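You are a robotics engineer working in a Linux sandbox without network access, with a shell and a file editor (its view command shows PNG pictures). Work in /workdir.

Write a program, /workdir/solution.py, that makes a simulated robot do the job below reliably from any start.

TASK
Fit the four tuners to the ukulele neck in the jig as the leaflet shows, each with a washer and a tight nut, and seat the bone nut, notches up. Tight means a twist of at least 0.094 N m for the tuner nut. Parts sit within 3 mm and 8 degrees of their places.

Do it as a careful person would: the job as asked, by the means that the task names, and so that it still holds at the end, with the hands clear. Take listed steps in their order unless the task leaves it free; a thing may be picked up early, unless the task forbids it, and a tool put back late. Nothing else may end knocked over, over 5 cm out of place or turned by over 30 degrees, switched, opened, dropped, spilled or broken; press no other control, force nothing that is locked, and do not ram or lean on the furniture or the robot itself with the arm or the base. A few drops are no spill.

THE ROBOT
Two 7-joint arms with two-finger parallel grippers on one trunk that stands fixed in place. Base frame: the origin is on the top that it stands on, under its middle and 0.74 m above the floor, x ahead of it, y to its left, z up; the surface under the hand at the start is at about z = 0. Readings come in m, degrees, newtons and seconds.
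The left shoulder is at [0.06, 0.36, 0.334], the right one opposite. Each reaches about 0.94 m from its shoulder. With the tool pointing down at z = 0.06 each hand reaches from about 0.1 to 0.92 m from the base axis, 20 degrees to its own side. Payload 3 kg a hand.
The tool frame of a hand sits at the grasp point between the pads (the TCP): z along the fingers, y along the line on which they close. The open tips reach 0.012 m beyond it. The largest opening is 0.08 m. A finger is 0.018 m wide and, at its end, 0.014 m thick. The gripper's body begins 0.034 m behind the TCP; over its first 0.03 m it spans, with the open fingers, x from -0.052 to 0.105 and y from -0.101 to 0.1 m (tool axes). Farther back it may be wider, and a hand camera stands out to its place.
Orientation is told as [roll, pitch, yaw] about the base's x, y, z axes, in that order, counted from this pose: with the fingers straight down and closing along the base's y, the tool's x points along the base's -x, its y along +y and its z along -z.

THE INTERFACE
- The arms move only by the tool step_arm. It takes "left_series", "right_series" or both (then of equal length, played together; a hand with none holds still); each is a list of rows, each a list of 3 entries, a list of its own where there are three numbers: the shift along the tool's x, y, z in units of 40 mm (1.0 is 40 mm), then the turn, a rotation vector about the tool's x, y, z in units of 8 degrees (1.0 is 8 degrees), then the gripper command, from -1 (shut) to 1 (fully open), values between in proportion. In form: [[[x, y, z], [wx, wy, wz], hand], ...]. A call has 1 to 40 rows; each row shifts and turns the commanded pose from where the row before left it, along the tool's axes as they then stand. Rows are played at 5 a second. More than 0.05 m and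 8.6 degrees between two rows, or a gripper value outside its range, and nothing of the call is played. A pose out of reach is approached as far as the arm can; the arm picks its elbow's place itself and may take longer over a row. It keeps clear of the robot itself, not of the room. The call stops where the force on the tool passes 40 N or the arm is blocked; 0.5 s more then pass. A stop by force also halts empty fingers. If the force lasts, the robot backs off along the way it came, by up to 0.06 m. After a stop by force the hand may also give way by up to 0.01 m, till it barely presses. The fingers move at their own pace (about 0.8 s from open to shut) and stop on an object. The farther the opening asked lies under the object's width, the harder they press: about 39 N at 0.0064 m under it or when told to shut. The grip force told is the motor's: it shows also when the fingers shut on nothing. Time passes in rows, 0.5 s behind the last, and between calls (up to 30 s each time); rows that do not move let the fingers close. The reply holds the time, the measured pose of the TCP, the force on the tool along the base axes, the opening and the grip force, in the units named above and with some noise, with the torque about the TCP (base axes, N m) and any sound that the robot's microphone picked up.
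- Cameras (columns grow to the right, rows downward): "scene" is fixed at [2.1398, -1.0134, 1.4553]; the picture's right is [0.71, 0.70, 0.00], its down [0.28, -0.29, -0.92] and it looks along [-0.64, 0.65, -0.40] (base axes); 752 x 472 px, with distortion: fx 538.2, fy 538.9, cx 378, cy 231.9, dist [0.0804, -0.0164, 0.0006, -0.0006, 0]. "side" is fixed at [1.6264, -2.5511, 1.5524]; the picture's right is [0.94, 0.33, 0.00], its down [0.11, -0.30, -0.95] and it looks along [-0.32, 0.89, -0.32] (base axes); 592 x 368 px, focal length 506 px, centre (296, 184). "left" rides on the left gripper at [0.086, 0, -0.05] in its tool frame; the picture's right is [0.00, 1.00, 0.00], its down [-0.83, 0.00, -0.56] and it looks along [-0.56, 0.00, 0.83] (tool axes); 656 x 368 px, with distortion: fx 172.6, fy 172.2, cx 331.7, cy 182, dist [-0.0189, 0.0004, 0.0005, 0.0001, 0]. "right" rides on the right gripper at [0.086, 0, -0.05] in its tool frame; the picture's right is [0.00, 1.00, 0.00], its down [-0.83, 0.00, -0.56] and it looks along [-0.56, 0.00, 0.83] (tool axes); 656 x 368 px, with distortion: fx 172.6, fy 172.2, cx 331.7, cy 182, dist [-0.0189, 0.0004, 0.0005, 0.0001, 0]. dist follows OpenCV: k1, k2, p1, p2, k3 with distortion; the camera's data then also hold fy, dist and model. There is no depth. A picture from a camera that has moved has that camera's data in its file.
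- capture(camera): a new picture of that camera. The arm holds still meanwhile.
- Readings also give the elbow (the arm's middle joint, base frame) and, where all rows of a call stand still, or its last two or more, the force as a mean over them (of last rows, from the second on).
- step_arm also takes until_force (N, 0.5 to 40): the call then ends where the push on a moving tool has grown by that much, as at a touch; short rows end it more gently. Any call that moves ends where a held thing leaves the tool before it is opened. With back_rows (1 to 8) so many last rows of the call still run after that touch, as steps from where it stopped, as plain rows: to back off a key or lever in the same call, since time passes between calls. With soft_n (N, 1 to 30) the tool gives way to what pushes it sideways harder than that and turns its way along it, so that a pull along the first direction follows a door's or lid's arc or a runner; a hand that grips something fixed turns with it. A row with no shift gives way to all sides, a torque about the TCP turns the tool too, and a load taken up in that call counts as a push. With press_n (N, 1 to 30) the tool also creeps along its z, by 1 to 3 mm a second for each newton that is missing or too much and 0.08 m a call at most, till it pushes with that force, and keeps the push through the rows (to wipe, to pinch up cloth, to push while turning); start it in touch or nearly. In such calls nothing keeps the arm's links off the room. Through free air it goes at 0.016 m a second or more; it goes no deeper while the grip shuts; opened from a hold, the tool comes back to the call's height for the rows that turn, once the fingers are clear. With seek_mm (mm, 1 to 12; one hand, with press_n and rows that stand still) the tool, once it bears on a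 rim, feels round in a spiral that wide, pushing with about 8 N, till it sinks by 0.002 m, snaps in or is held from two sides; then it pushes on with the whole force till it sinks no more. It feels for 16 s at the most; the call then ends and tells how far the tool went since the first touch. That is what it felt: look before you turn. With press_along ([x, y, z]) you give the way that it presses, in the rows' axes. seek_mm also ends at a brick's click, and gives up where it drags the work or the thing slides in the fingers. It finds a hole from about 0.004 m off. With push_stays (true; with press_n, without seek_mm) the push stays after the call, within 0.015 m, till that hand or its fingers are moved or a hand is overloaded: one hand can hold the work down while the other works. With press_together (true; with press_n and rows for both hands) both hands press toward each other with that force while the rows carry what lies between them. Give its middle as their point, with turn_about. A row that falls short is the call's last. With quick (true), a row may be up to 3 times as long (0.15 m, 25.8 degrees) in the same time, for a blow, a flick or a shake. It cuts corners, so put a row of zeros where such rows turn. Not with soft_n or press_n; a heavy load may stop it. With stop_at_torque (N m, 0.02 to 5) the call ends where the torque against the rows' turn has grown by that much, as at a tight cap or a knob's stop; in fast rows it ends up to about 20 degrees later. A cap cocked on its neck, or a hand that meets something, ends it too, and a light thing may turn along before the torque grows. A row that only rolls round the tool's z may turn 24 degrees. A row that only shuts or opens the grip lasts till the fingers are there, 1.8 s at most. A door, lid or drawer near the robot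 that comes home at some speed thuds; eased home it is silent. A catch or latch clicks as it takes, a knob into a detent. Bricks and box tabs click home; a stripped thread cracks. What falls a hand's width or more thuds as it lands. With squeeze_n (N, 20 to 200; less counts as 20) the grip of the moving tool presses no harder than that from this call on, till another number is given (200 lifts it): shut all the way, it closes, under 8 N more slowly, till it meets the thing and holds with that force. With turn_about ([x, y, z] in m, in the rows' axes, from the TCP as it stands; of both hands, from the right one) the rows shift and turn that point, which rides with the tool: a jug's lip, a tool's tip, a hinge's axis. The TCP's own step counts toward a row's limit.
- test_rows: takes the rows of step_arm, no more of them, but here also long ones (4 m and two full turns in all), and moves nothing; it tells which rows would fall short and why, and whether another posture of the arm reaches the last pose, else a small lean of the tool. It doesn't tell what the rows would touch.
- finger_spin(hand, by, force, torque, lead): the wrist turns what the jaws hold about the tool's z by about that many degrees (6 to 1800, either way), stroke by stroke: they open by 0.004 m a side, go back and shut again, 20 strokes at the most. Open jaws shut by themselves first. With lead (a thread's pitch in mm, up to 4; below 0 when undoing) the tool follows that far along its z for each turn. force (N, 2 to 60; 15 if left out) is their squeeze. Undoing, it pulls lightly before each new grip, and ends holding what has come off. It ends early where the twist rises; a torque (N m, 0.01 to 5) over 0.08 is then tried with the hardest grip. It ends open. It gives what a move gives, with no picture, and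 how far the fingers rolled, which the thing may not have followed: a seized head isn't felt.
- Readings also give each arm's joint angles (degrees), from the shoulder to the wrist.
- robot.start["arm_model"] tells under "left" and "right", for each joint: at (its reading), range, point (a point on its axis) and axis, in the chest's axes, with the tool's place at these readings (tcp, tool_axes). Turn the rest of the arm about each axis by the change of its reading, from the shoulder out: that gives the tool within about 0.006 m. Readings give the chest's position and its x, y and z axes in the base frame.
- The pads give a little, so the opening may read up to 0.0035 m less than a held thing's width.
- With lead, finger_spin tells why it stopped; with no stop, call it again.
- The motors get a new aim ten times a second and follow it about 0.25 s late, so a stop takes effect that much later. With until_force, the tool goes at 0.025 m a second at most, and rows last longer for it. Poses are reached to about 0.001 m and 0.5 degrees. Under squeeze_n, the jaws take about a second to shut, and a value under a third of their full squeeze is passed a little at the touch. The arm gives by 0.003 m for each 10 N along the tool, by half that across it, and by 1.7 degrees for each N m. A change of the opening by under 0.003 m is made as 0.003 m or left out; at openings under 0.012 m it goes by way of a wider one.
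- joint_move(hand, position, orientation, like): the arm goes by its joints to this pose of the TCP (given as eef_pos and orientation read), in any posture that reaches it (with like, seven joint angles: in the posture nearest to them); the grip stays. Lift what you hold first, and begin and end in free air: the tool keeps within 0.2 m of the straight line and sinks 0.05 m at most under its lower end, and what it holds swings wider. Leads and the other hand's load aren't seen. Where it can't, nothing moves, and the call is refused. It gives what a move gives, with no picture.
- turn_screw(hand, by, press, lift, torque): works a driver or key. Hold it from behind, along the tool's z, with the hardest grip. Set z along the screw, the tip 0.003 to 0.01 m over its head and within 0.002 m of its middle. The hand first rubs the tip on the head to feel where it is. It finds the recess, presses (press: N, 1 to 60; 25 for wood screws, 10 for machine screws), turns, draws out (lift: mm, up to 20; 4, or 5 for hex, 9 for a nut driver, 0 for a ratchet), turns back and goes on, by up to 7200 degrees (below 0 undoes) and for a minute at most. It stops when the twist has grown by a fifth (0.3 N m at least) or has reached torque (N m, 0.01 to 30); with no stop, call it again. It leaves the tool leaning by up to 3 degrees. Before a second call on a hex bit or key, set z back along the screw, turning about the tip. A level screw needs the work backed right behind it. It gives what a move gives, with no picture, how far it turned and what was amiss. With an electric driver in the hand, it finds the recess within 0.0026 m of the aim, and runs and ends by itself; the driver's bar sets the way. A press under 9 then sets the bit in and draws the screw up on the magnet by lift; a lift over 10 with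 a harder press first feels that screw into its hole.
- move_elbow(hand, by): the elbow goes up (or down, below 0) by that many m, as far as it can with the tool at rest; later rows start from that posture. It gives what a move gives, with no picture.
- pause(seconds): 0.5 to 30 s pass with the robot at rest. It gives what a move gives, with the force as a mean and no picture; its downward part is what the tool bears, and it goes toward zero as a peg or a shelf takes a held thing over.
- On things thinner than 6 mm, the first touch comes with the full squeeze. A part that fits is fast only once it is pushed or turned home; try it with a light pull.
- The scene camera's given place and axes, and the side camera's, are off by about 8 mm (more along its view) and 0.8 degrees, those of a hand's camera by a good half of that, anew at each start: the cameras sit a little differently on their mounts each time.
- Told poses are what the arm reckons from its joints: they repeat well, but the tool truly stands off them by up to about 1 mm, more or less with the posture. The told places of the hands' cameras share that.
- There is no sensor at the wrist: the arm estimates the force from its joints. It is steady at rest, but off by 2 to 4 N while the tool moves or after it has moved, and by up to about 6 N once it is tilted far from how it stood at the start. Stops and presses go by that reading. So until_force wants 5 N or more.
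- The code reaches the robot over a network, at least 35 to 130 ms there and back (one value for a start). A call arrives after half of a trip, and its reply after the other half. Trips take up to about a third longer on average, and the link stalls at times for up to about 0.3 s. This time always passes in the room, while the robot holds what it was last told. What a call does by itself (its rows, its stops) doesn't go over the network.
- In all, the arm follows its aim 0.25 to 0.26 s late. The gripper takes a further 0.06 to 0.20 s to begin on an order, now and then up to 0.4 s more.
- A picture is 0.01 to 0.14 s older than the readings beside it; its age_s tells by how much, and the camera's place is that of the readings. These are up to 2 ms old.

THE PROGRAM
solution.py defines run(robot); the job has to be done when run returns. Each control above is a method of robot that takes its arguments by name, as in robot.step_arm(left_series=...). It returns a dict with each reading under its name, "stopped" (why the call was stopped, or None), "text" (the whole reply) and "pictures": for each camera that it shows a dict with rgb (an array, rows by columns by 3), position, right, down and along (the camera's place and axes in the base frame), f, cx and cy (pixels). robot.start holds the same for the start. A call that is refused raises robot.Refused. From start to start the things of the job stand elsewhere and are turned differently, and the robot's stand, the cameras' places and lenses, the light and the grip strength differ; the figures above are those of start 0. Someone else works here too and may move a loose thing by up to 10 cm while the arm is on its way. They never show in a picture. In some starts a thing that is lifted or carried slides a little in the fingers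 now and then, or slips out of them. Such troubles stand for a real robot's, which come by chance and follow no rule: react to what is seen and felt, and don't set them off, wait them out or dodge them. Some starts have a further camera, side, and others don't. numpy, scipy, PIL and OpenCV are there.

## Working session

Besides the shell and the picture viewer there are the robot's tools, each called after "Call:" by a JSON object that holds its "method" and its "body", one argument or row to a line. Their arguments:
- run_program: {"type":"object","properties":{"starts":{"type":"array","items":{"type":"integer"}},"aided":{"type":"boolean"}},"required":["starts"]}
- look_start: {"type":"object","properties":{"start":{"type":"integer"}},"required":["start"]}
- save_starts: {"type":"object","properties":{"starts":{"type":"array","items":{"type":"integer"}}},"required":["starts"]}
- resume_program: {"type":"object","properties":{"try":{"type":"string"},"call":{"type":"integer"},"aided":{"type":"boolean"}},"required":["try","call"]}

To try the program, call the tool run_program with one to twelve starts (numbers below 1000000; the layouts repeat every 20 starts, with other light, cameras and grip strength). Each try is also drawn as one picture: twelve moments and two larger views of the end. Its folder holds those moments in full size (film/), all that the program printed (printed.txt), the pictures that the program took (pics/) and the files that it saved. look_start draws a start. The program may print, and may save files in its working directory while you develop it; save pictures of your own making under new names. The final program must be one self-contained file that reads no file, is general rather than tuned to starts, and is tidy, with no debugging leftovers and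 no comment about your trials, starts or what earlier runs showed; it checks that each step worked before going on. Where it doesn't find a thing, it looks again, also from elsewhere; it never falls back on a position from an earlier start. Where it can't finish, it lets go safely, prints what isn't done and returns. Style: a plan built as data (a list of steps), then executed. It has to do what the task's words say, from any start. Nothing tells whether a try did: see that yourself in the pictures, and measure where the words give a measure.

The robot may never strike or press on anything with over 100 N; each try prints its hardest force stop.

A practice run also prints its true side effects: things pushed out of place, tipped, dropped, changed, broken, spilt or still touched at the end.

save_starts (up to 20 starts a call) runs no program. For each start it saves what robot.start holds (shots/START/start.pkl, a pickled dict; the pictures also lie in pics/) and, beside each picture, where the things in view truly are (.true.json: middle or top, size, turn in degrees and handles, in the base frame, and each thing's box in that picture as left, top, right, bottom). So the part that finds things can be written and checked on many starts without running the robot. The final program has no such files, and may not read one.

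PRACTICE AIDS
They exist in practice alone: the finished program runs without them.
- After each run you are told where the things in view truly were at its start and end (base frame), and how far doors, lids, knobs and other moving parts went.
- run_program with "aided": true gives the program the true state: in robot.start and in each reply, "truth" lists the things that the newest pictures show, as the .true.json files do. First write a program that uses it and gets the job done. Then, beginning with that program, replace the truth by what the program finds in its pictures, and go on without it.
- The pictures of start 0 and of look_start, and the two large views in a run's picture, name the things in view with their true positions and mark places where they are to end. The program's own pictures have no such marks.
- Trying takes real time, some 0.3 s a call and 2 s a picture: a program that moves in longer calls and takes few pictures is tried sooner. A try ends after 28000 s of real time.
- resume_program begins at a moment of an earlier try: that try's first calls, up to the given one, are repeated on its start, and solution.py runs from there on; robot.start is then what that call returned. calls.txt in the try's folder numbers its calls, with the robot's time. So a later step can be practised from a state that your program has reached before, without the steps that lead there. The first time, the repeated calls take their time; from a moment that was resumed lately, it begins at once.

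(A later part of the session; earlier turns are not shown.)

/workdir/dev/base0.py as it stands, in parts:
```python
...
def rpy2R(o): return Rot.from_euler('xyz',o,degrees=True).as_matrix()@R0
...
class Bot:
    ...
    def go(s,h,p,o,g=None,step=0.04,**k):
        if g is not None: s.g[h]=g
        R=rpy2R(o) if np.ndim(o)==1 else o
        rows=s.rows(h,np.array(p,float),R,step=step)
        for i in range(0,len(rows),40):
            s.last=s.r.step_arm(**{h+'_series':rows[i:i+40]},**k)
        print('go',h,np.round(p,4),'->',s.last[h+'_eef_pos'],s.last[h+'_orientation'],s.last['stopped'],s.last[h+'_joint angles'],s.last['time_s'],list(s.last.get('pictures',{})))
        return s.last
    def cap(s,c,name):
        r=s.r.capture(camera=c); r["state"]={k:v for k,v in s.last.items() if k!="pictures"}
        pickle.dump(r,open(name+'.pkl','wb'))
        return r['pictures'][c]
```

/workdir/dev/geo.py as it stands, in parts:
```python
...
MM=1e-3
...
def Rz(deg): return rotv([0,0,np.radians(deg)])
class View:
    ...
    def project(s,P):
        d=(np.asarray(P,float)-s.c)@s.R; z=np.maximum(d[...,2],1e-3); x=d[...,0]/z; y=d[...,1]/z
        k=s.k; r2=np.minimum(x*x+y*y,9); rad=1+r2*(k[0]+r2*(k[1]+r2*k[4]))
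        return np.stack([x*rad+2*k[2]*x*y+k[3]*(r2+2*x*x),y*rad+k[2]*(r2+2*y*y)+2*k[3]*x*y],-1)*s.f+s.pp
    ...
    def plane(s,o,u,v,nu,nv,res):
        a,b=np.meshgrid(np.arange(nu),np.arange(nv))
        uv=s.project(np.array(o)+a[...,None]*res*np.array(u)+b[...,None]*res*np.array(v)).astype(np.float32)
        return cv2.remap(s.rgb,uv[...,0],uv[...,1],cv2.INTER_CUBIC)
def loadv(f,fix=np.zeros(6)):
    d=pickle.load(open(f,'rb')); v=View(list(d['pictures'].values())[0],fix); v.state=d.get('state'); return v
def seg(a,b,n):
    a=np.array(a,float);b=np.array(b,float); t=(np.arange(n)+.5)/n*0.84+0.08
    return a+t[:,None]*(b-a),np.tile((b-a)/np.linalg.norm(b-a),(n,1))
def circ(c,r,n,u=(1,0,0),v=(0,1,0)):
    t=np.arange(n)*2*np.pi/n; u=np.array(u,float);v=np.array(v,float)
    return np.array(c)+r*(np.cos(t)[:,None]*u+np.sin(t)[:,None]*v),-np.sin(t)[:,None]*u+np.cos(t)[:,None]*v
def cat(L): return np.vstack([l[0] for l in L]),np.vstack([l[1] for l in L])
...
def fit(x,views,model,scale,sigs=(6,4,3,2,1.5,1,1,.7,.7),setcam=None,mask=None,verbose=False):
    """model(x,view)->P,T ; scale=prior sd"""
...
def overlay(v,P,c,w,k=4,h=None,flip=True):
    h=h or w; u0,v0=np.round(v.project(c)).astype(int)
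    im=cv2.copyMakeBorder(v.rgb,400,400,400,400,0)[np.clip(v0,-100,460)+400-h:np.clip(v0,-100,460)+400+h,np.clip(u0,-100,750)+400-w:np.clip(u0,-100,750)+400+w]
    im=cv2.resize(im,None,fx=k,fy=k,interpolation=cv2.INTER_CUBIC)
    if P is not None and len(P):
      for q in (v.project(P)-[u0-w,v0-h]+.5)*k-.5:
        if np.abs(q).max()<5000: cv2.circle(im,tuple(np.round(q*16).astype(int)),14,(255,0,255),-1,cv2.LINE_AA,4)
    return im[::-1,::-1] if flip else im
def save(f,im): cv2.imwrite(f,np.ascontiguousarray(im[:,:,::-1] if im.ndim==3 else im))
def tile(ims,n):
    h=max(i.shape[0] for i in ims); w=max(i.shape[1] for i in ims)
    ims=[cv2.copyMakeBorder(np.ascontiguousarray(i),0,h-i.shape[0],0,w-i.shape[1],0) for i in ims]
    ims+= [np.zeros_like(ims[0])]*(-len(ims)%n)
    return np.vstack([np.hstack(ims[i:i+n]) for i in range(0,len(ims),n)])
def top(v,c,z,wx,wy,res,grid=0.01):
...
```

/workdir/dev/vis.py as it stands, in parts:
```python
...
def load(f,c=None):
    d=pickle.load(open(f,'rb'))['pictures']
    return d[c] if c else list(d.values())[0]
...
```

View /workdir/v/a.png

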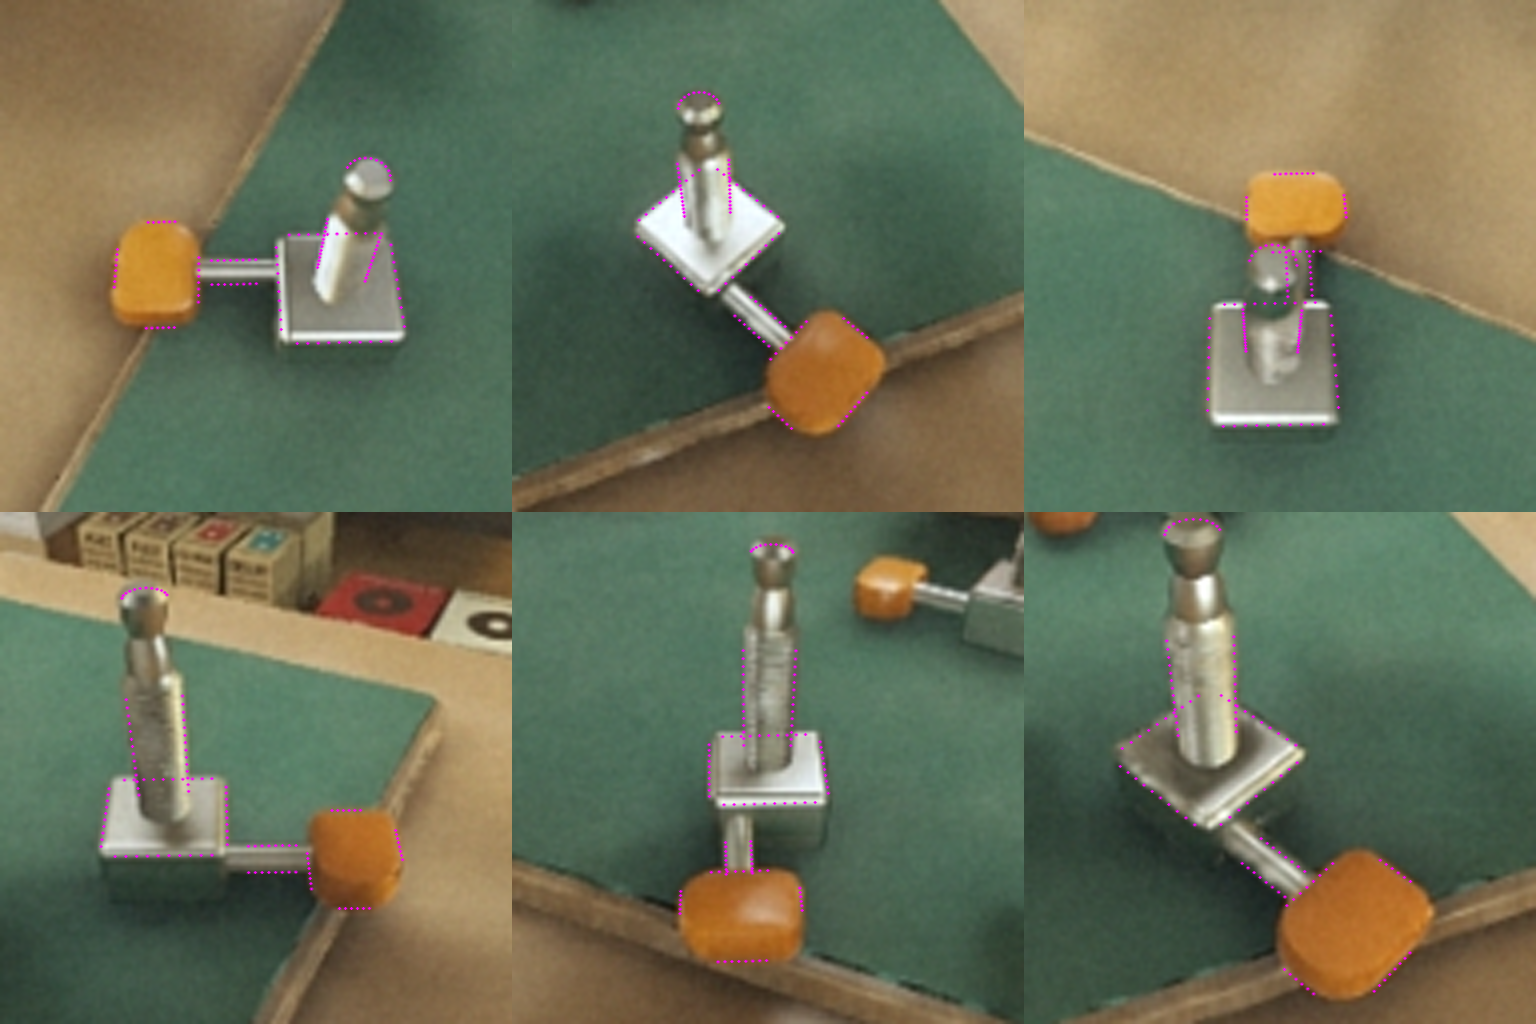

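```bash
cd /workdir; sed -i "s/^        print('go'.*/        if s.last['stopped'] or np.linalg.norm(np.array(s.last[h+'_eef_pos'])-p)>.003: print('go',h,np.round(p,4),'->',s.last[h+'_eef_pos'],s.last[h+'_orientation'],s.last['stopped'])/" dev/base0.py
cat >> dev/base0.py <<'E'
def view(b,h,name,T,yaw,dz,back=0.03,pitch=0):
    R=rpy2R([0,0,yaw])@Rot.from_euler('y',pitch,degrees=True).as_matrix()
    f=np.array([np.cos(np.radians(yaw)),np.sin(np.radians(yaw)),0])
    cam=np.array(T)-f*back+[0,0,dz]
    p=cam-R@[.086,0,-.05]
    b.go(h,p,R); b.last=b.r.pause(seconds=.5); b.cap(h,name)
E
cat dev/base0.py > solution.py; cat >> solution.py <<'E'
def run(robot):
    b=Bot(robot); h='right'
    b.go('left',[0.3,0.6,0.4],[0,0,0])
    b.go(h,[.5,-.2,.2],[0,0,0])
    for y in (-0.19,-0.135,-0.05,0.04,0.13):
        view(b,h,f'n0_{y}',[0.54,y,0.066],0,0.085,0.03)
    for y in (0.13,0.0,-0.135):
        view(b,h,f'ns_{y}',[0.54,y,0.066],0,0.068,0.12)
    b.go(h,[.53,-.135,.13],[0,0,0])
    for y in (-0.2,-0.135,0.0,0.13):
        view(b,h,f'n90_{y}',[0.54,y,0.066],90,0.085,0.03)
    for y in (0.13,0.0,-0.135,-0.2):
        view(b,h,f'n180_{y}',[0.54,y,0.066],180,0.085,0.03)
    b.go(h,[.45,0,.2],[0,0,90])
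    for yaw in (90,0):
        view(b,h,f'je_{yaw}',[0.375,0.12,0.02],yaw,0.1,0.03)
    for yaw in (0,45,90,135):
        view(b,h,f'w_{yaw}',[0.37,0.24,0.02],yaw,0.095,0.03)
    for yaw in (114,70,24):
        view(b,h,f'b_{yaw}',[0.462,0.306,0.02],yaw,0.075,0.05)
    b.go(h,[.45,0.2,.2],[0,0,90])
    b.go(h,[.55,-0.2,.2],[0,0,0])
    b.go(h,[.6,-0.25,.2],[0,0,-90])
    view(b,h,f'n-90',[0.54,-0.135,0.066],-90,0.085,0.02)
E
```

```text
(no output)
```

Call:
{"method": "run_program", "body": {
  "starts": [0]
}}

```text
start 0: the program ran to its end; ended at 90 s after 85 calls; force stops 0; side effects: none; picture: runs/007_start0/film.png
truly, at the start (base frame, m): ukulele tuner middle [0.54, -0.286, 0.032], turned -97.0 degrees; ukulele tuner middle [0.374, -0.408, 0.027], turned 167.0 degrees; ukulele tuner middle [0.327, -0.306, 0.032], turned 10.0 degrees; ukulele tuner middle [0.532, -0.384, 0.032], turned -155.0 degrees; ukulele neck middle [0.54, -0.038, 0.038], turned 90.0 degrees; brass tuner washer middle [0.375, 0.218, 0.019], turned 90.0 degrees; brass tuner washer middle [0.375, 0.264, 0.019], turned 90.0 degrees; white bone nut middle [0.462, 0.306, 0.015], turned 114.0 degrees; tuner nut middle [0.39, 0.262, 0.013], turned -144.0 degrees; tuner nut middle [0.449, 0.212, 0.013], turned 171.0 degrees; tuner nut middle [0.587, 0.224, 0.013], turned 150.0 degrees; tuner nut middle [0.574, 0.317, 0.013], turned 43.0 degrees; ukulele board middle [0.445, -0.04, 0.024], turned 90.0 degrees; maple neck jig middle [0.375, -0.04, 0.033], turned 90.0 degrees
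truly, at the end (base frame, m): ukulele tuner middle [0.54, -0.286, 0.032], turned -97.0 degrees; ukulele tuner middle [0.374, -0.408, 0.027], turned 167.0 degrees; ukulele tuner middle [0.327, -0.306, 0.032], turned 10.0 degrees; ukulele tuner middle [0.532, -0.384, 0.032], turned -155.0 degrees; ukulele neck middle [0.54, -0.038, 0.038], turned 90.0 degrees; brass tuner washer middle [0.375, 0.218, 0.019], turned 90.0 degrees; brass tuner washer middle [0.375, 0.264, 0.019], turned 90.0 degrees; white bone nut middle [0.462, 0.306, 0.015], turned 114.0 degrees; tuner nut middle [0.39, 0.262, 0.013], turned -144.0 degrees; tuner nut middle [0.449, 0.212, 0.013], turned 171.0 degrees; tuner nut middle [0.587, 0.224, 0.013], turned 150.0 degrees; tuner nut middle [0.574, 0.317, 0.013], turned 43.0 degrees; ukulele board middle [0.445, -0.04, 0.024], turned 90.0 degrees; maple neck jig middle [0.375, -0.04, 0.033], turned 90.0 degrees; ukulele leaflet middle [0.166, -0.052, 0.133], turned 88.0 degrees
truly, parts that move: brown carton right bottom flap turns from 90 (shut) to 0 (open) degrees: 1 at the start, 1 to 1 on the way, 1 at the end; brown carton left bottom flap turns from 90 (shut) to 0 (open) degrees: -1.1 at the start, -1.1 to -1.1 on the way, -1.1 at the end
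go right [0.4743 0.3398 0.045 ] -> [0.4554, 0.3384, 0.0446] [0.2, -0.2, 99.3] None
go right [0.4949 0.3206 0.045 ] -> [0.4801, 0.3251, 0.0454] [0.0, -0.3, 50.3] None
```

```bash
cd /workdir/dev; python3 -c "
from geo import *
import glob
D=glob.glob('../runs/007_start0')[0]+'/'
fx=np.load('cal0_right.npy')
L=lambda n: loadv(D+n+'.pkl',fx)
ims=[top(L(n),[0.54,-0.185],0.060,0.08,0.15,0.0002) for n in ('n0_-0.19','n180_-0.2','n90_-0.2','n-90')]
ims2=[cv2.resize(L(n).rgb[60:260,78:578][::-1,::-1],None,fx=1.5,fy=1.5,interpolation=cv2.INTER_CUBIC) for n in ('ns_0.13','ns_-0.135')]
save('../v/a.png',np.vstack([tile(ims,2),tile(ims2,2),top(L('n0_0.04'),[0.54,0.025],0.066,0.06,0.30,0.0002)]))
"
```

```text
(no output)
```

View /workdir/v/a.png

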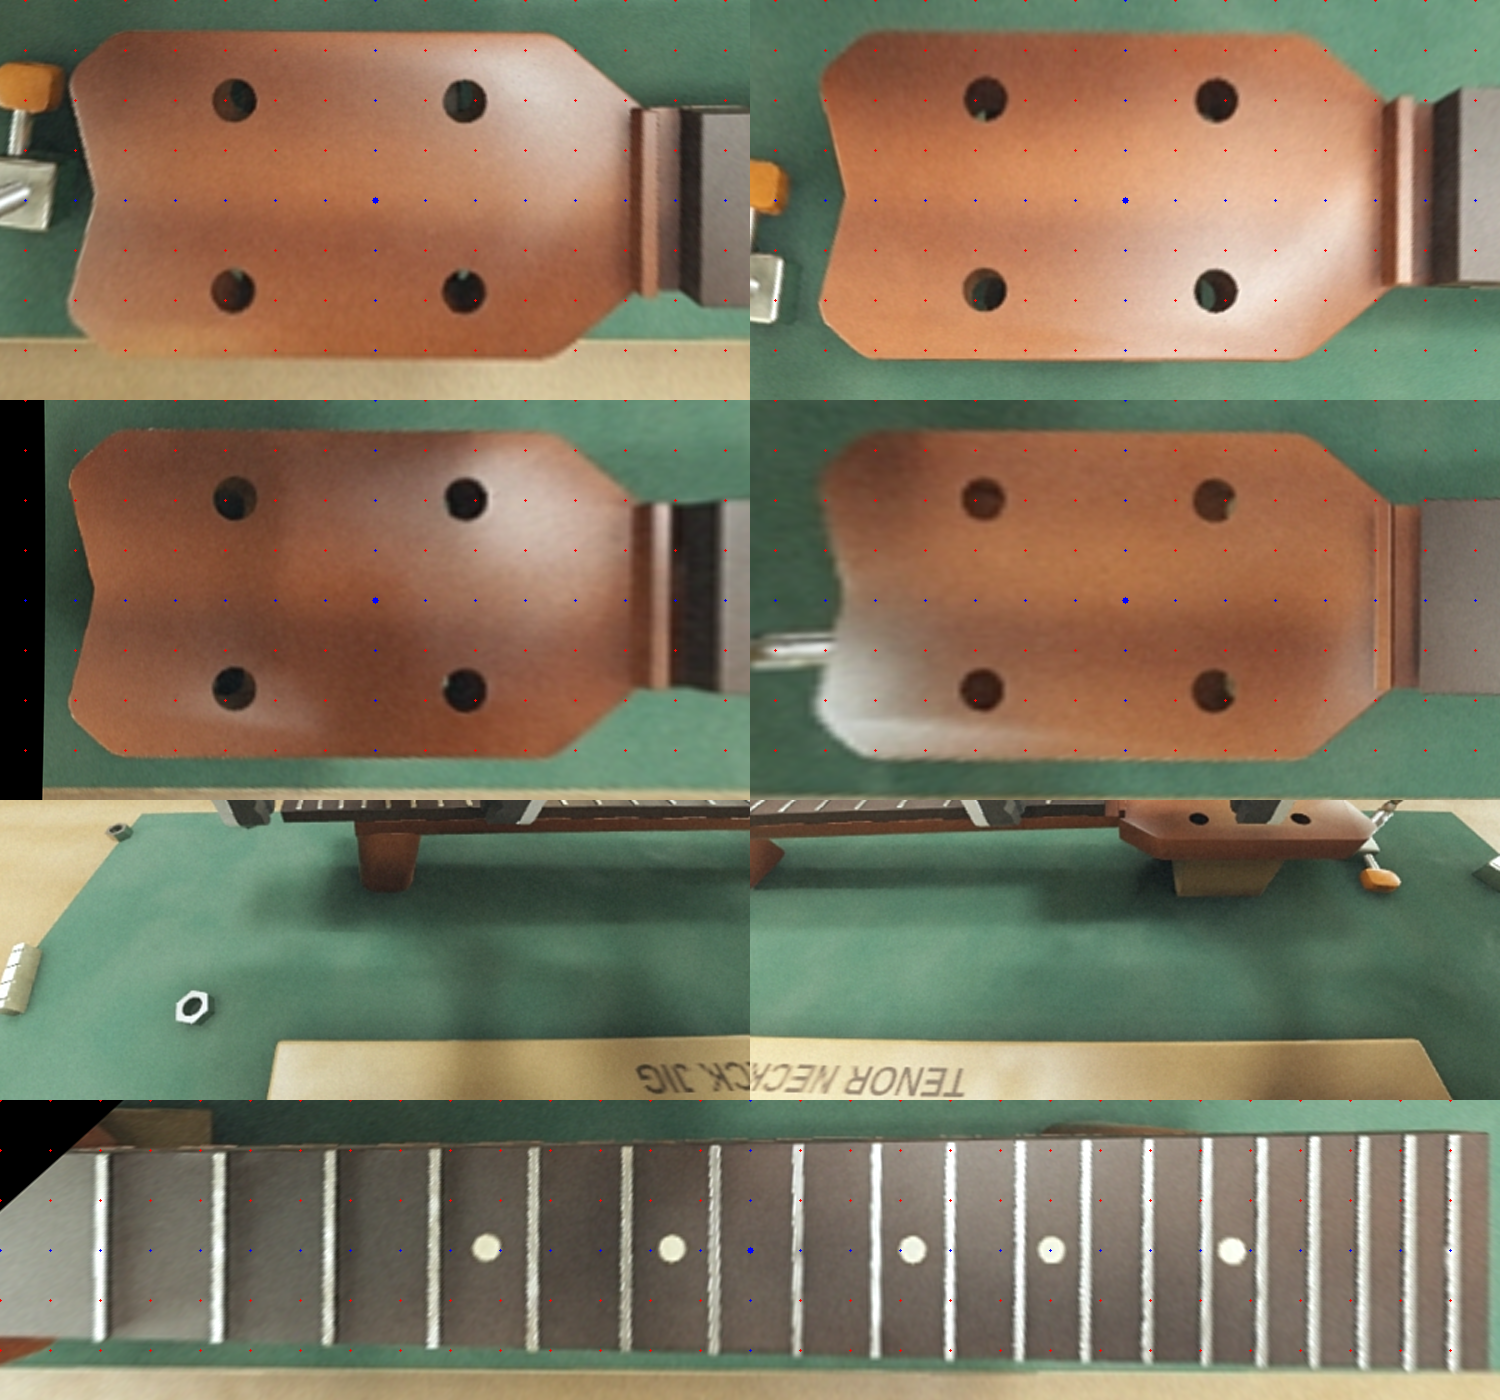

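```bash
cd /workdir/dev; cat > m_neck.py <<'E'
from geo import *
import glob
np.set_printoptions(precision=2,suppress=True,linewidth=170)
fx=np.load('cal0_right.npy')
fs=sorted(glob.glob('../runs/007_start0/n*.pkl'))
V=[loadv(f,fx) for f in fs]
par=dict(X=539.2,yaw=0,zh=60,hx=19,h1=-173,h2=-127,hr=4.4,W=33,tip=-206,notch=-201,zf=67,f0=-85.5,f1=210.5,w0=18,w1=22.5,scale=432,dot=2.6,zr=63,r0=-94,r1=-91,zfr=67.3,fo=0)
nm=list(par); x=np.array(list(par.values()),float)
def model(x,v):
    p=dict(zip(nm,x)); globals().update({k+'_':a for k,a in p.items()})
    L=[circ([s*hx_,y,zh_],hr_,20) for s in (-1,1) for y in (h1_,h2_)]
    for s in (-1,1):
        L+=[seg([s*W_,-195,zh_],[s*W_,-112,zh_],20),seg([s*22,tip_,zh_],[0,notch_,zh_],8),seg([s*w0_,f0_,zf_],[s*w1_,f1_,zf_],80)]
    L+=[seg([-w0_,f0_,zf_],[w0_,f0_,zf_],20),seg([-w1_,f1_,zf_],[w1_,f1_,zf_],20),seg([-17,r0_,zr_],[17,r0_,zr_],20),seg([-17,r1_,zr_],[17,r1_,zr_],20)]
    fr=f0_+fo_+scale_*(1-2**(-np.arange(20)/12))
    L+=[circ([0,(fr[n]+fr[n-1])/2,zf_],dot_,12) for n in (5,7,10,12,15)]
    P,T=cat(L); R=Rz(yaw_)
    return (P@R.T+[X_,-40,0])*MM,T@R.T
def mask(x,v,P): return (v.project(P)[:,1]<240)&(np.linalg.norm(P-v.c,axis=1)<.17)
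s=np.ones(len(x))*1.5; s[nm.index('scale')]=8
x,sd,e=fit(x,V,model,s,(3,2,1.5,1,1,.7,.7),None,mask)
print({n:round(float(a),2) for n,a in zip(nm,x)},e)
g=lambda n: V[[f.split('/')[-1] for f in fs].index(n+'.pkl')]
ims=[overlay(g(n),model(x,g(n))[0],[.54,-.13,.062],48,8,flip=True) for n in ('n0_-0.135','n180_-0.135')]
ims+=[overlay(g(n),model(x,g(n))[0],[.54,-.13,.062],48,8,flip=True) for n in ('n90_-0.135','n-90')]
save('../v/a.png',tile(ims,2))
E
python3 m_neck.py
cat > m_small.py <<'E'
from geo import *
np.set_printoptions(precision=2,suppress=True,linewidth=170)
fx=np.load('cal0_right.npy'); D='../runs/007_start0/'
mask=lambda x,v,P: v.project(P)[:,1]<240
V=[loadv(D+f'w_{y}.pkl',fx) for y in (0,45,90,135)]
ims=[]
for c in ([375,218],[375,264],[329,218]):
    def model(x,v):
        P,T=cat([circ(x[:3],x[3],32),circ(x[:3],x[4],20)]); return P*MM,T
    x,sd,e=fit(c+[19.5,8.5,4.2],V,model,[2,2,1,.5,.5],(3,2,1,1,.7,.7),None,mask); print('washer',x,e)
    ims.append(overlay(V[1],model(x,V[1])[0],x[:3]*MM,24,10))
def model(x,v):
    q=[x[:3]+x[3]/np.cos(np.pi/6)*(Rz(x[5]+60*i)@[0,1,0]) for i in range(6)]
    P,T=cat([seg(q[i],q[i-1],5) for i in range(6)]+[circ(x[:3],x[4],20)]); return P*MM,T
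for c,yaw in (([390,262],-144),([449,212],171)):
    x,sd,e=fit(c+[16,6.5,3.8,yaw],V,model,[2,2,1,.5,.5,5],(3,2,1,1,.7,.7),None,mask); print('nut',x,e)
    ims.append(overlay(V[1],model(x,V[1])[0],x[:3]*MM,24,10))
V=[loadv(D+f'b_{y}.pkl',fx) for y in (114,70,24)]
def model(x,v):
    X,Y,z,yaw,w,l,n1,n2=x
    q=[[w,l,0],[-w,l,0],[-w,-l,0],[w,-l,0]]
    P,T=cat([seg(q[i],q[i-1],(20,4)[i%2]) for i in range(4)]); R=Rz(yaw); return (P@R.T+[X,Y,z])*MM,T@R.T
x,sd,e=fit([462,306,20,114,2.5,18,4.5,13.5],V,model,[2,2,1,3,.5,.5,0,0],(3,2,1,1,.7,.7),None,mask); print('bone',x,e)
ims.append(overlay(V[1],model(x,V[1])[0],x[:3]*MM,48,5))
b=V[0].plane(x[:3]*MM-Rz(x[3])@[.008,.024,0],Rz(x[3])@[0,1,0],Rz(x[3])@[1,0,0],480,160,.0001)
b2=V[2].plane(x[:3]*MM-Rz(x[3])@[.008,.024,0],Rz(x[3])@[0,1,0],Rz(x[3])@[1,0,0],480,160,.0001)
ims.append(np.vstack([b,b2]))
ims+=[top(loadv(D+f'je_{y}.pkl',fx),[.375,.12],0.028,.12,.12,.00025) for y in (0,90)]
save('../v/b.png',tile(ims,3))
E
python3 m_small.py
```

```text
{'X': 539.19, 'yaw': -0.12, 'zh': 60.17, 'hx': 19.0, 'h1': -173.18, 'h2': -127.18, 'hr': 4.25, 'W': 32.73, 'tip': -206.47, 'notch': -201.03, 'zf': 67.36, 'f0': -85.17, 'f1': 210.52, 'w0': 17.78, 'w1': 23.51, 'scale': 432.17, 'dot': 2.62, 'zr': 64.23, 'r0': -94.26, 'r1': -91.09, 'zfr': 67.3, 'fo': -0.12} 0.31708511185526483
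washer [374.29 217.8   19.37   8.39   4.13] 0.22138761014588448
washer [374.58 263.68  19.7    8.54   4.01] 0.2646487784373509
washer [328.43 217.96  19.51   8.49   3.83] 0.29611567661484556
nut [ 389.53  261.71   16.73    6.77    3.96 -143.81] 0.11628136669730982
nut [447.76 211.61  17.26   6.78   3.81 170.85] 0.14618822015296845
bone [461.55 305.68  19.96 113.63   2.58  17.9    4.5   13.5 ] 0.12929254704571122
```

View /workdir/v/a.png

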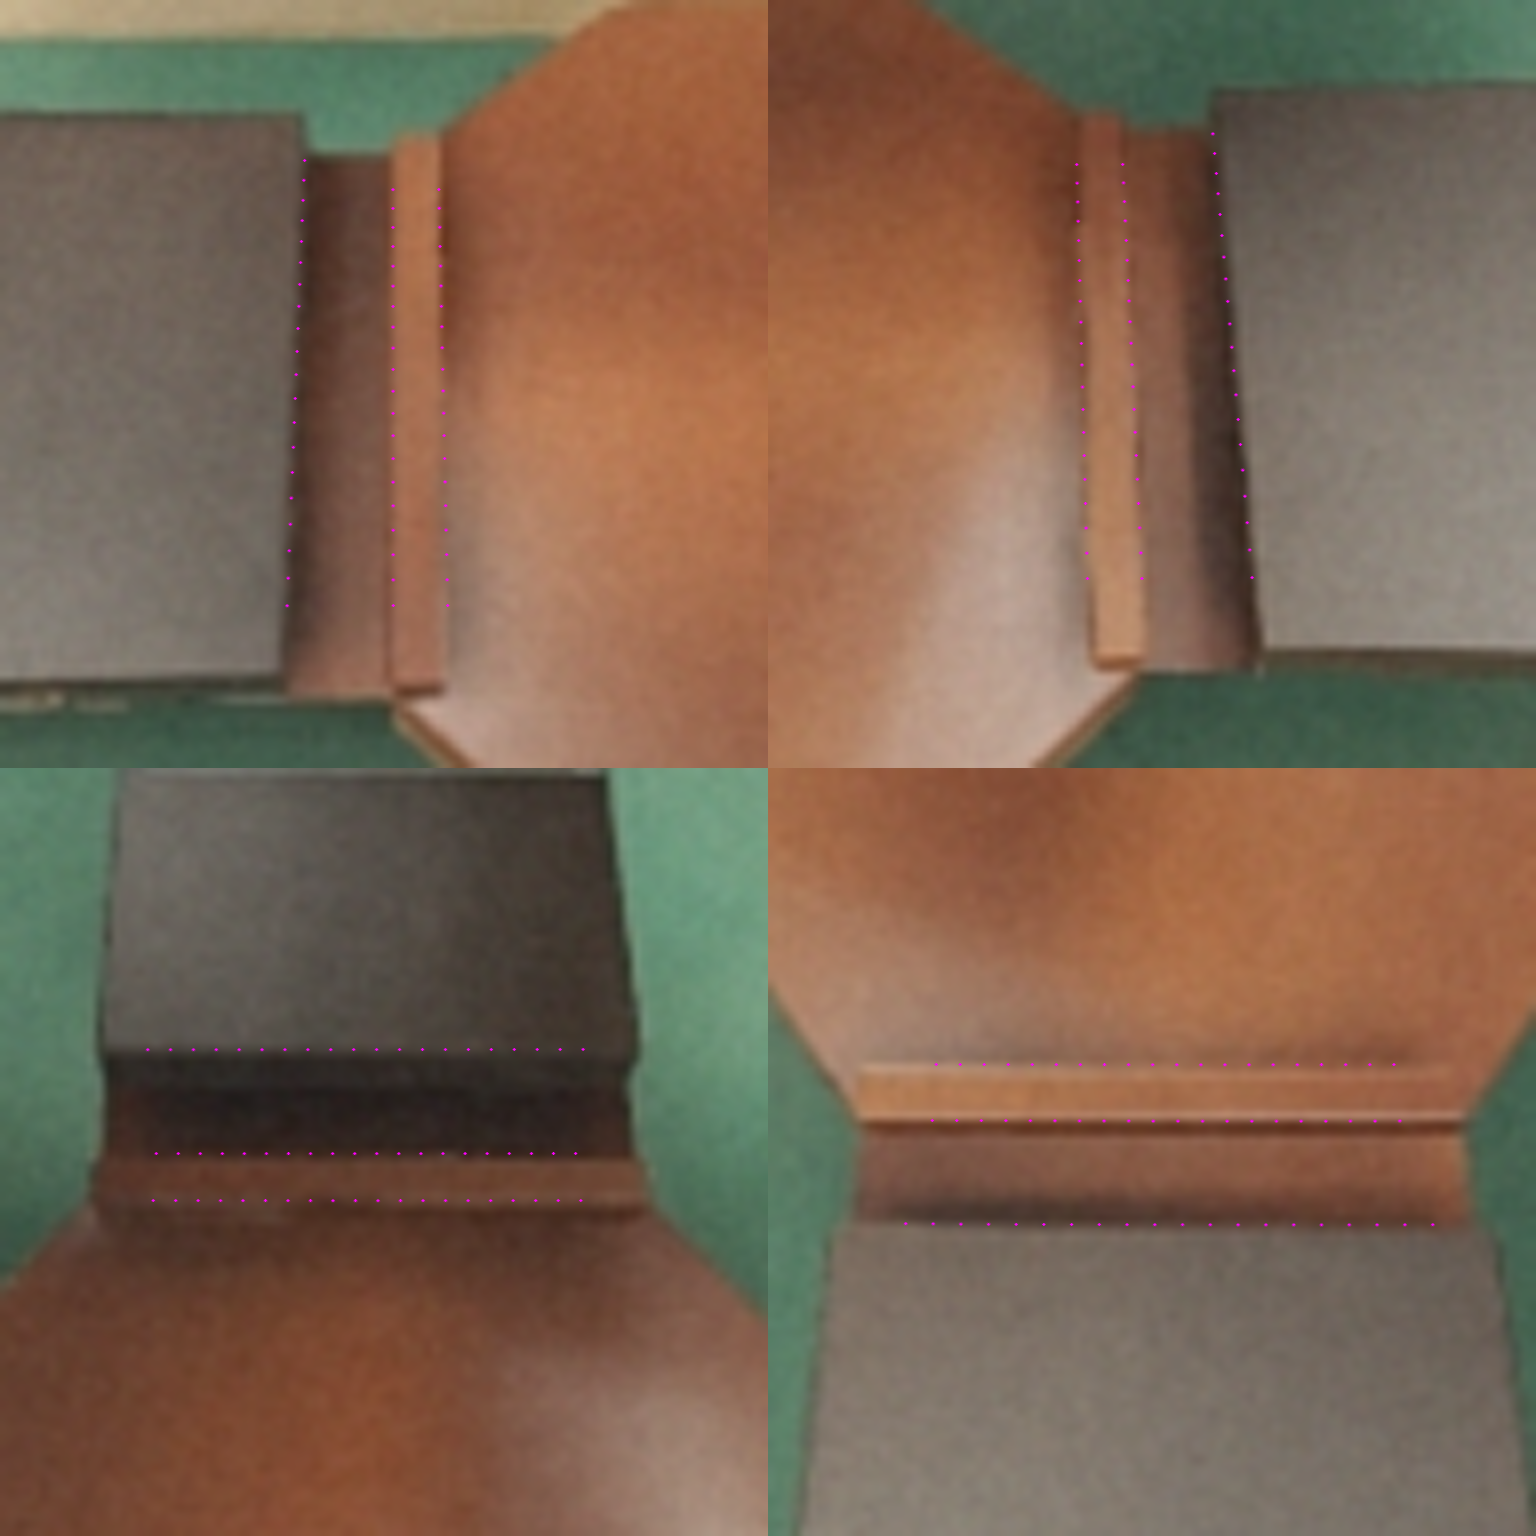

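View /workdir/v/b.png

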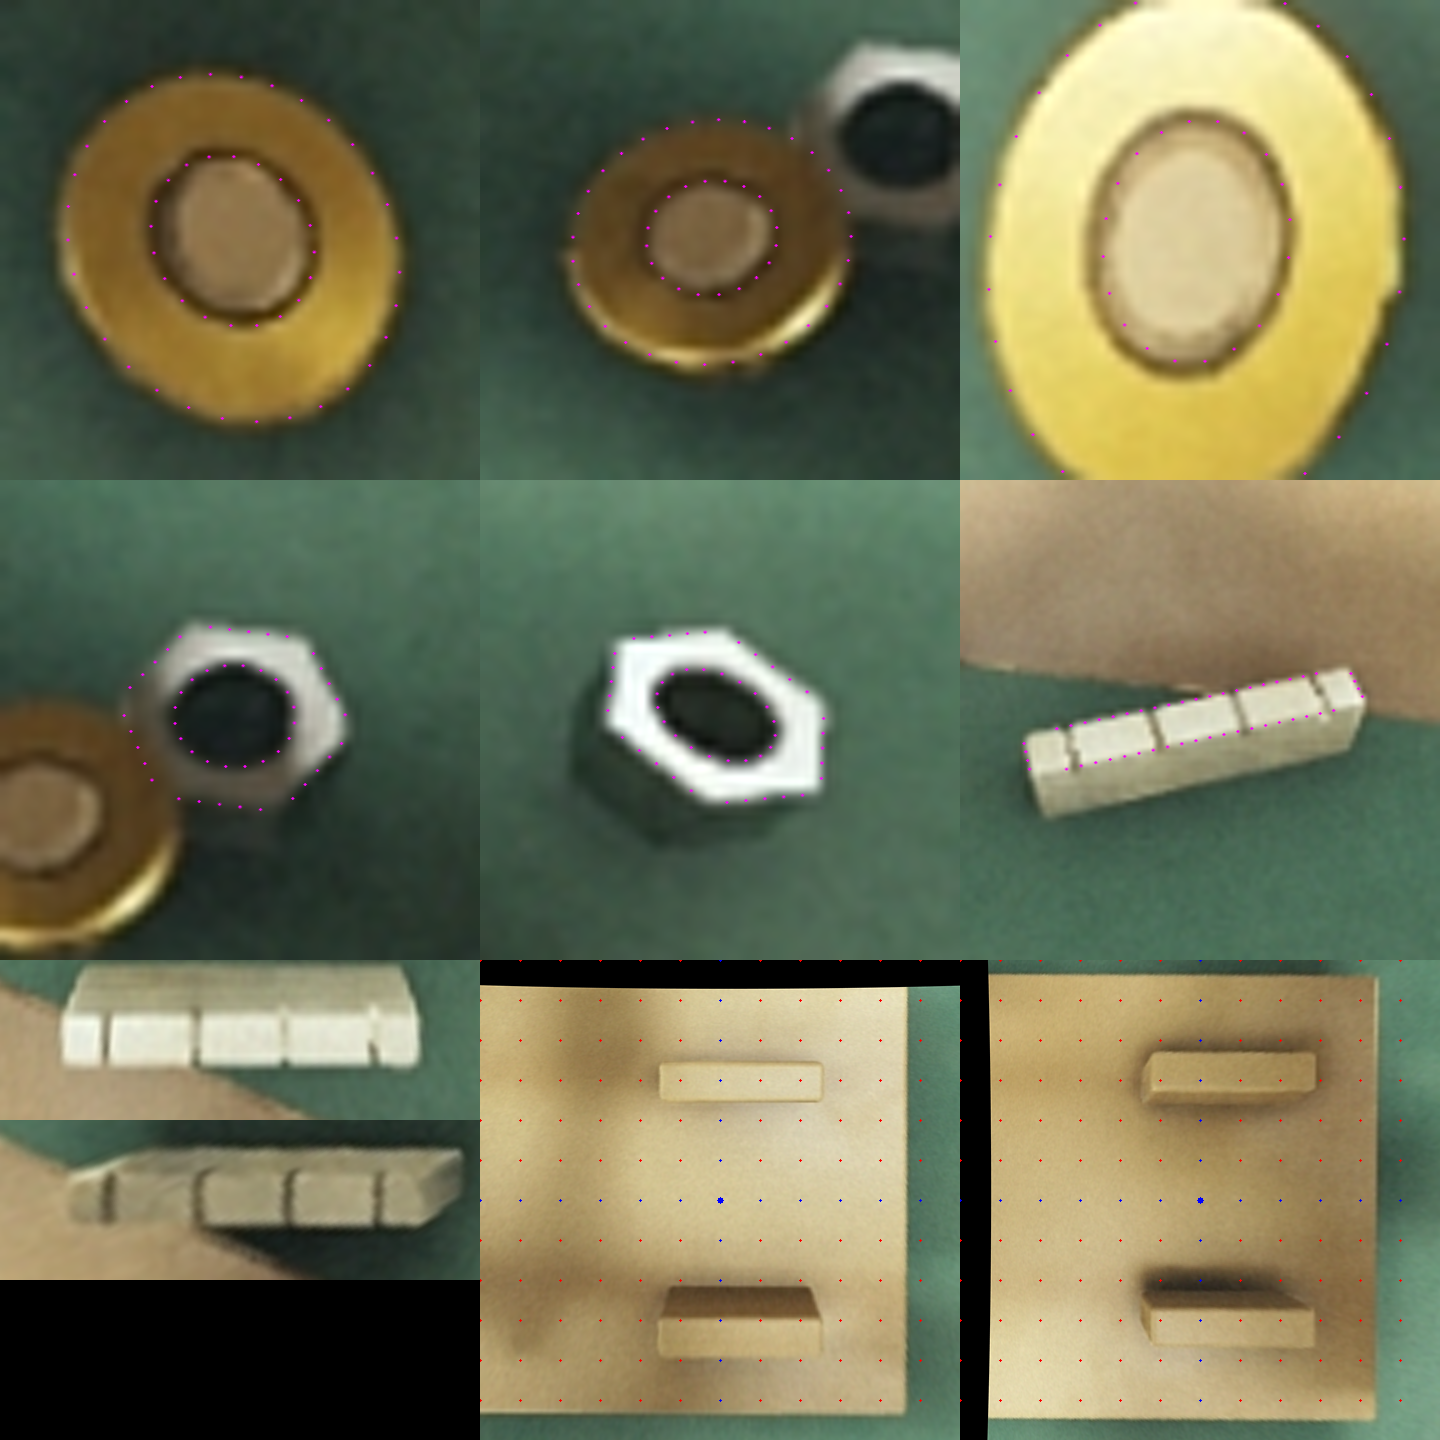

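```bash
cd /workdir
cd dev; python3 - <<'E'
from geo import *
import glob
exec(open('base0.py').read())
np.set_printoptions(precision=2,suppress=True,linewidth=170)
fx=np.load('cal0_right.npy')
A=[]
for f in sorted(glob.glob('../runs/007_start0/*.pkl')):
    v=loadv(f); R=rpy2R(v.state['right_orientation']); p=np.array(v.state['right_eef_pos'])
    A.append(np.r_[R.T@(v.c-p)*1e3,np.degrees(Rot.from_matrix(R.T@v.R).as_rotvec())])
print(np.mean(A,0),np.std(A,0))
ims=[]
for g in (-1,-0.5):
    v=loadv(f'../runs/005_start0/fing_{g}.pkl',fx); R=rpy2R(v.state['right_orientation']); p=np.array(v.state['right_eef_pos'])
    im=v.plane(p+R@[.009,-.06,-.045],R[:,1],R[:,2],800,467,.00015).copy()
    for y in range(-60,61,10):
        for z in range(-40,21,10): cv2.circle(im,(int((y+60)/.15),int((z+45)/.15)),2,(255,0,0) if y and z else (0,0,255),-1)
    ims.append(im)
print(R.T@(v.c-p))
save('../v/a.png',tile(ims,2))
E
```

```text
[ 86.26   0.49 -50.68 -26.76 -26.83  87.08] [0.81 0.63 0.14 0.04 0.08 0.03]
[ 0.09  0.   -0.05]
```

View /workdir/v/a.png

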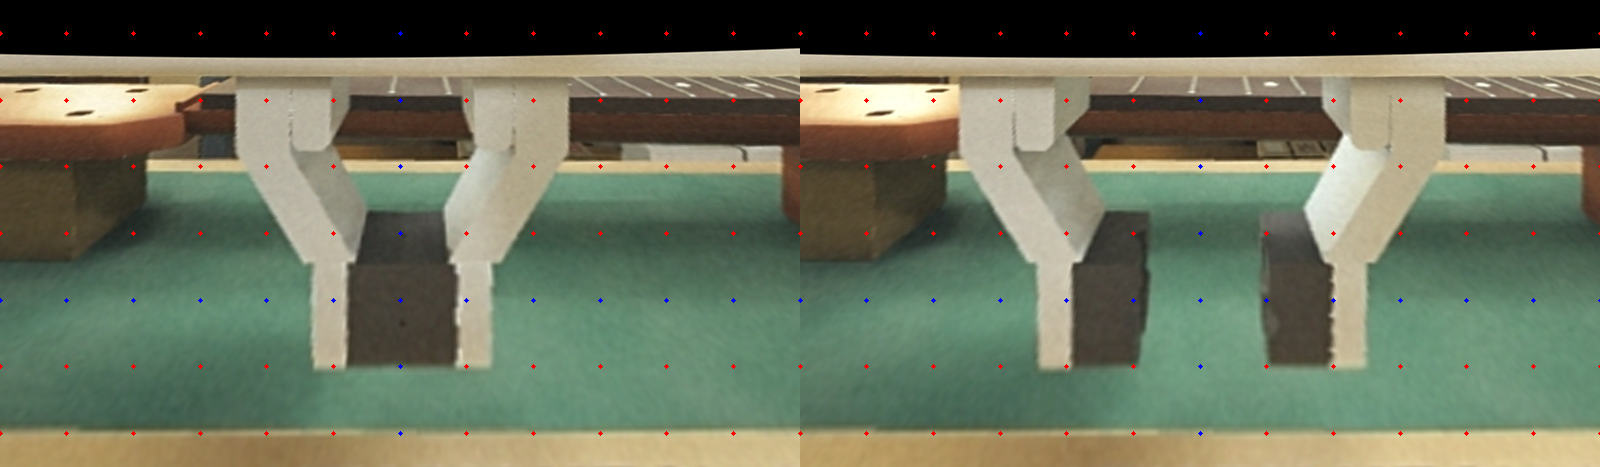

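```bash
cd /workdir; cat dev/base0.py > solution.py; cat >> solution.py <<'E'
def run(robot):
    b=Bot(robot); h='right'
    b.go('left',[0.5,0.25,0.3],[0,0,-90])
    b.go(h,[0.5,-0.05,0.3],[0,0,0],g=-1)
    R=rpy2R([0,0,-90])@Rot.from_euler('y',-50,degrees=True).as_matrix()
    cam=np.array([0.5,0.235,0.33])
    b.go('left',cam-R@[.086,0,-.05],R)
    for yaw in (0,90,-90):
        b.go(h,[0.5,-0.05,0.3],[0,0,yaw]); b.last=robot.pause(seconds=.5); b.cap('left',f'hand_{yaw}')
        pickle.dump(b.last,open(f'st_{yaw}.pkl','wb'))
    b.go('left',[0.5,0.35,0.3],[0,0,-90])
    # fingertip height on mat, jig base and table
    for p in ([0.47,0.0,0.03],[0.375,0.0,0.04],[0.45,-0.47,0.02]):
        b.go(h,np.array(p)+[0,0,.15],[0,0,0]); b.go(h,p,[0,0,0])
        b.go(h,np.array(p)-[0,0,.016],[0,0,0],step=.001,until_force=6)
        print(b.last['right_eef_pos'],b.last['right_contact_force'],b.last['stopped'])
        b.last=robot.pause(seconds=.5); print(b.last['right_eef_pos'],b.last['right_contact_force'])
        b.last=robot.step_arm(right_series=[[[0,0,-.125],[0,0,0],-1],[[0,0,0],[0,0,0],-1]]); print('up5',b.last['right_eef_pos'],b.last['right_contact_force'])
        b.go(h,np.array(p)+[0,0,.15],[0,0,0])
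E
```

```text
(no output)
```

Call:
{"method": "run_program", "body": {
  "starts": [0]
}}

```text
start 0: the program ran to its end; ended at 54 s after 31 calls; force stops 0; side effects: none; picture: runs/008_start0/film.png
truly, at the start (base frame, m): ukulele tuner middle [0.54, -0.286, 0.032], turned -97.0 degrees; ukulele tuner middle [0.374, -0.408, 0.027], turned 167.0 degrees; ukulele tuner middle [0.327, -0.306, 0.032], turned 10.0 degrees; ukulele tuner middle [0.532, -0.384, 0.032], turned -155.0 degrees; ukulele neck middle [0.54, -0.038, 0.038], turned 90.0 degrees; brass tuner washer middle [0.375, 0.218, 0.019], turned 90.0 degrees; brass tuner washer middle [0.375, 0.264, 0.019], turned 90.0 degrees; white bone nut middle [0.462, 0.306, 0.015], turned 114.0 degrees; tuner nut middle [0.39, 0.262, 0.013], turned -144.0 degrees; tuner nut middle [0.449, 0.212, 0.013], turned 171.0 degrees; tuner nut middle [0.587, 0.224, 0.013], turned 150.0 degrees; tuner nut middle [0.574, 0.317, 0.013], turned 43.0 degrees; ukulele board middle [0.445, -0.04, 0.024], turned 90.0 degrees; maple neck jig middle [0.375, -0.04, 0.033], turned 90.0 degrees
truly, at the end (base frame, m): ukulele tuner middle [0.54, -0.286, 0.032], turned -97.0 degrees; ukulele tuner middle [0.374, -0.408, 0.027], turned 167.0 degrees; ukulele tuner middle [0.327, -0.306, 0.032], turned 10.0 degrees; ukulele tuner middle [0.532, -0.384, 0.032], turned -155.0 degrees; ukulele neck middle [0.54, -0.038, 0.038], turned 90.0 degrees; maple neck jig middle [0.375, -0.04, 0.033], turned 90.0 degrees
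truly, parts that move: brown carton right bottom flap turns from 90 (shut) to 0 (open) degrees: 1 at the start, 1 to 1 on the way, 1 at the end
go right [0.47  0.    0.014] -> [0.4695, -0.0006, 0.0225] [0.2, -0.1, -0.4] stopped in row 10 (right hand): the force on the tool changed by as much as was asked; the commanded pose now lies on the row's line, as far along as the tool got
[0.4695, -0.0006, 0.0225] [0.0, 1.2, 1.0] stopped in row 10 (right hand): the force on the tool changed by as much as was asked; the commanded pose now lies on the row's line, as far along as the tool got
[0.4695, -0.0006, 0.0225] [-0.2, 1.2, 0.8]
up5 [0.4696, -0.0006, 0.0276] [0.2, -1.0, -0.4]
go right [0.375 0.    0.024] -> [0.3747, 0.0005, 0.0344] [-0.2, -0.1, 0.2] stopped in row 8 (right hand): the force on the tool changed by as much as was asked; the commanded pose now lies on the row's line, as far along as the tool got
[0.3747, 0.0005, 0.0344] [0.1, 0.1, -0.4] stopped in row 8 (right hand): the force on the tool changed by as much as was asked; the commanded pose now lies on the row's line, as far along as the tool got
[0.3747, 0.0005, 0.0344] [0.3, 0.2, -0.2]
up5 [0.3747, 0.0002, 0.0394] [0.8, 1.1, 0.9]
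go right [ 0.45 -0.47  0.17] -> [0.4476, -0.4699, 0.1677] [0.3, 0.3, -0.2] None
go right [ 0.45  -0.47   0.004] -> [0.4505, -0.47, 0.0124] [-0.3, -0.1, -0.2] stopped in row 11 (right hand): the force on the tool changed by as much as was asked; the commanded pose now lies on the row's line, as far along as the tool got
[0.4505, -0.47, 0.0124] [-0.2, 0.2, -1.2] stopped in row 11 (right hand): the force on the tool changed by as much as was asked; the commanded pose now lies on the row's line, as far along as the tool got
[0.4505, -0.47, 0.0124] [-0.5, 0.1, -1.1]
up5 [0.4504, -0.4698, 0.0173] [0.0, 0.5, -1.8]
```

```bash
cd /workdir/dev; python3 - <<'E'
from geo import *
ims=[]
for g in (0,90,-90):
    v=loadv(f'../runs/008_start0/hand_{g}.pkl')
    im=v.plane([.5+.14,-.05,.3+.24],[-1,0,0],[0,0,-1],560,560,.0005).copy()
    for y in range(0,561,40):
        for z in range(0,561,40): cv2.circle(im,(y,z),2,(255,0,0) if y!=280 and z!=480 else (0,0,255),-1)
    ims.append(im)
save('../v/a.png',tile(ims,3))
E
```

```text
(no output)
```

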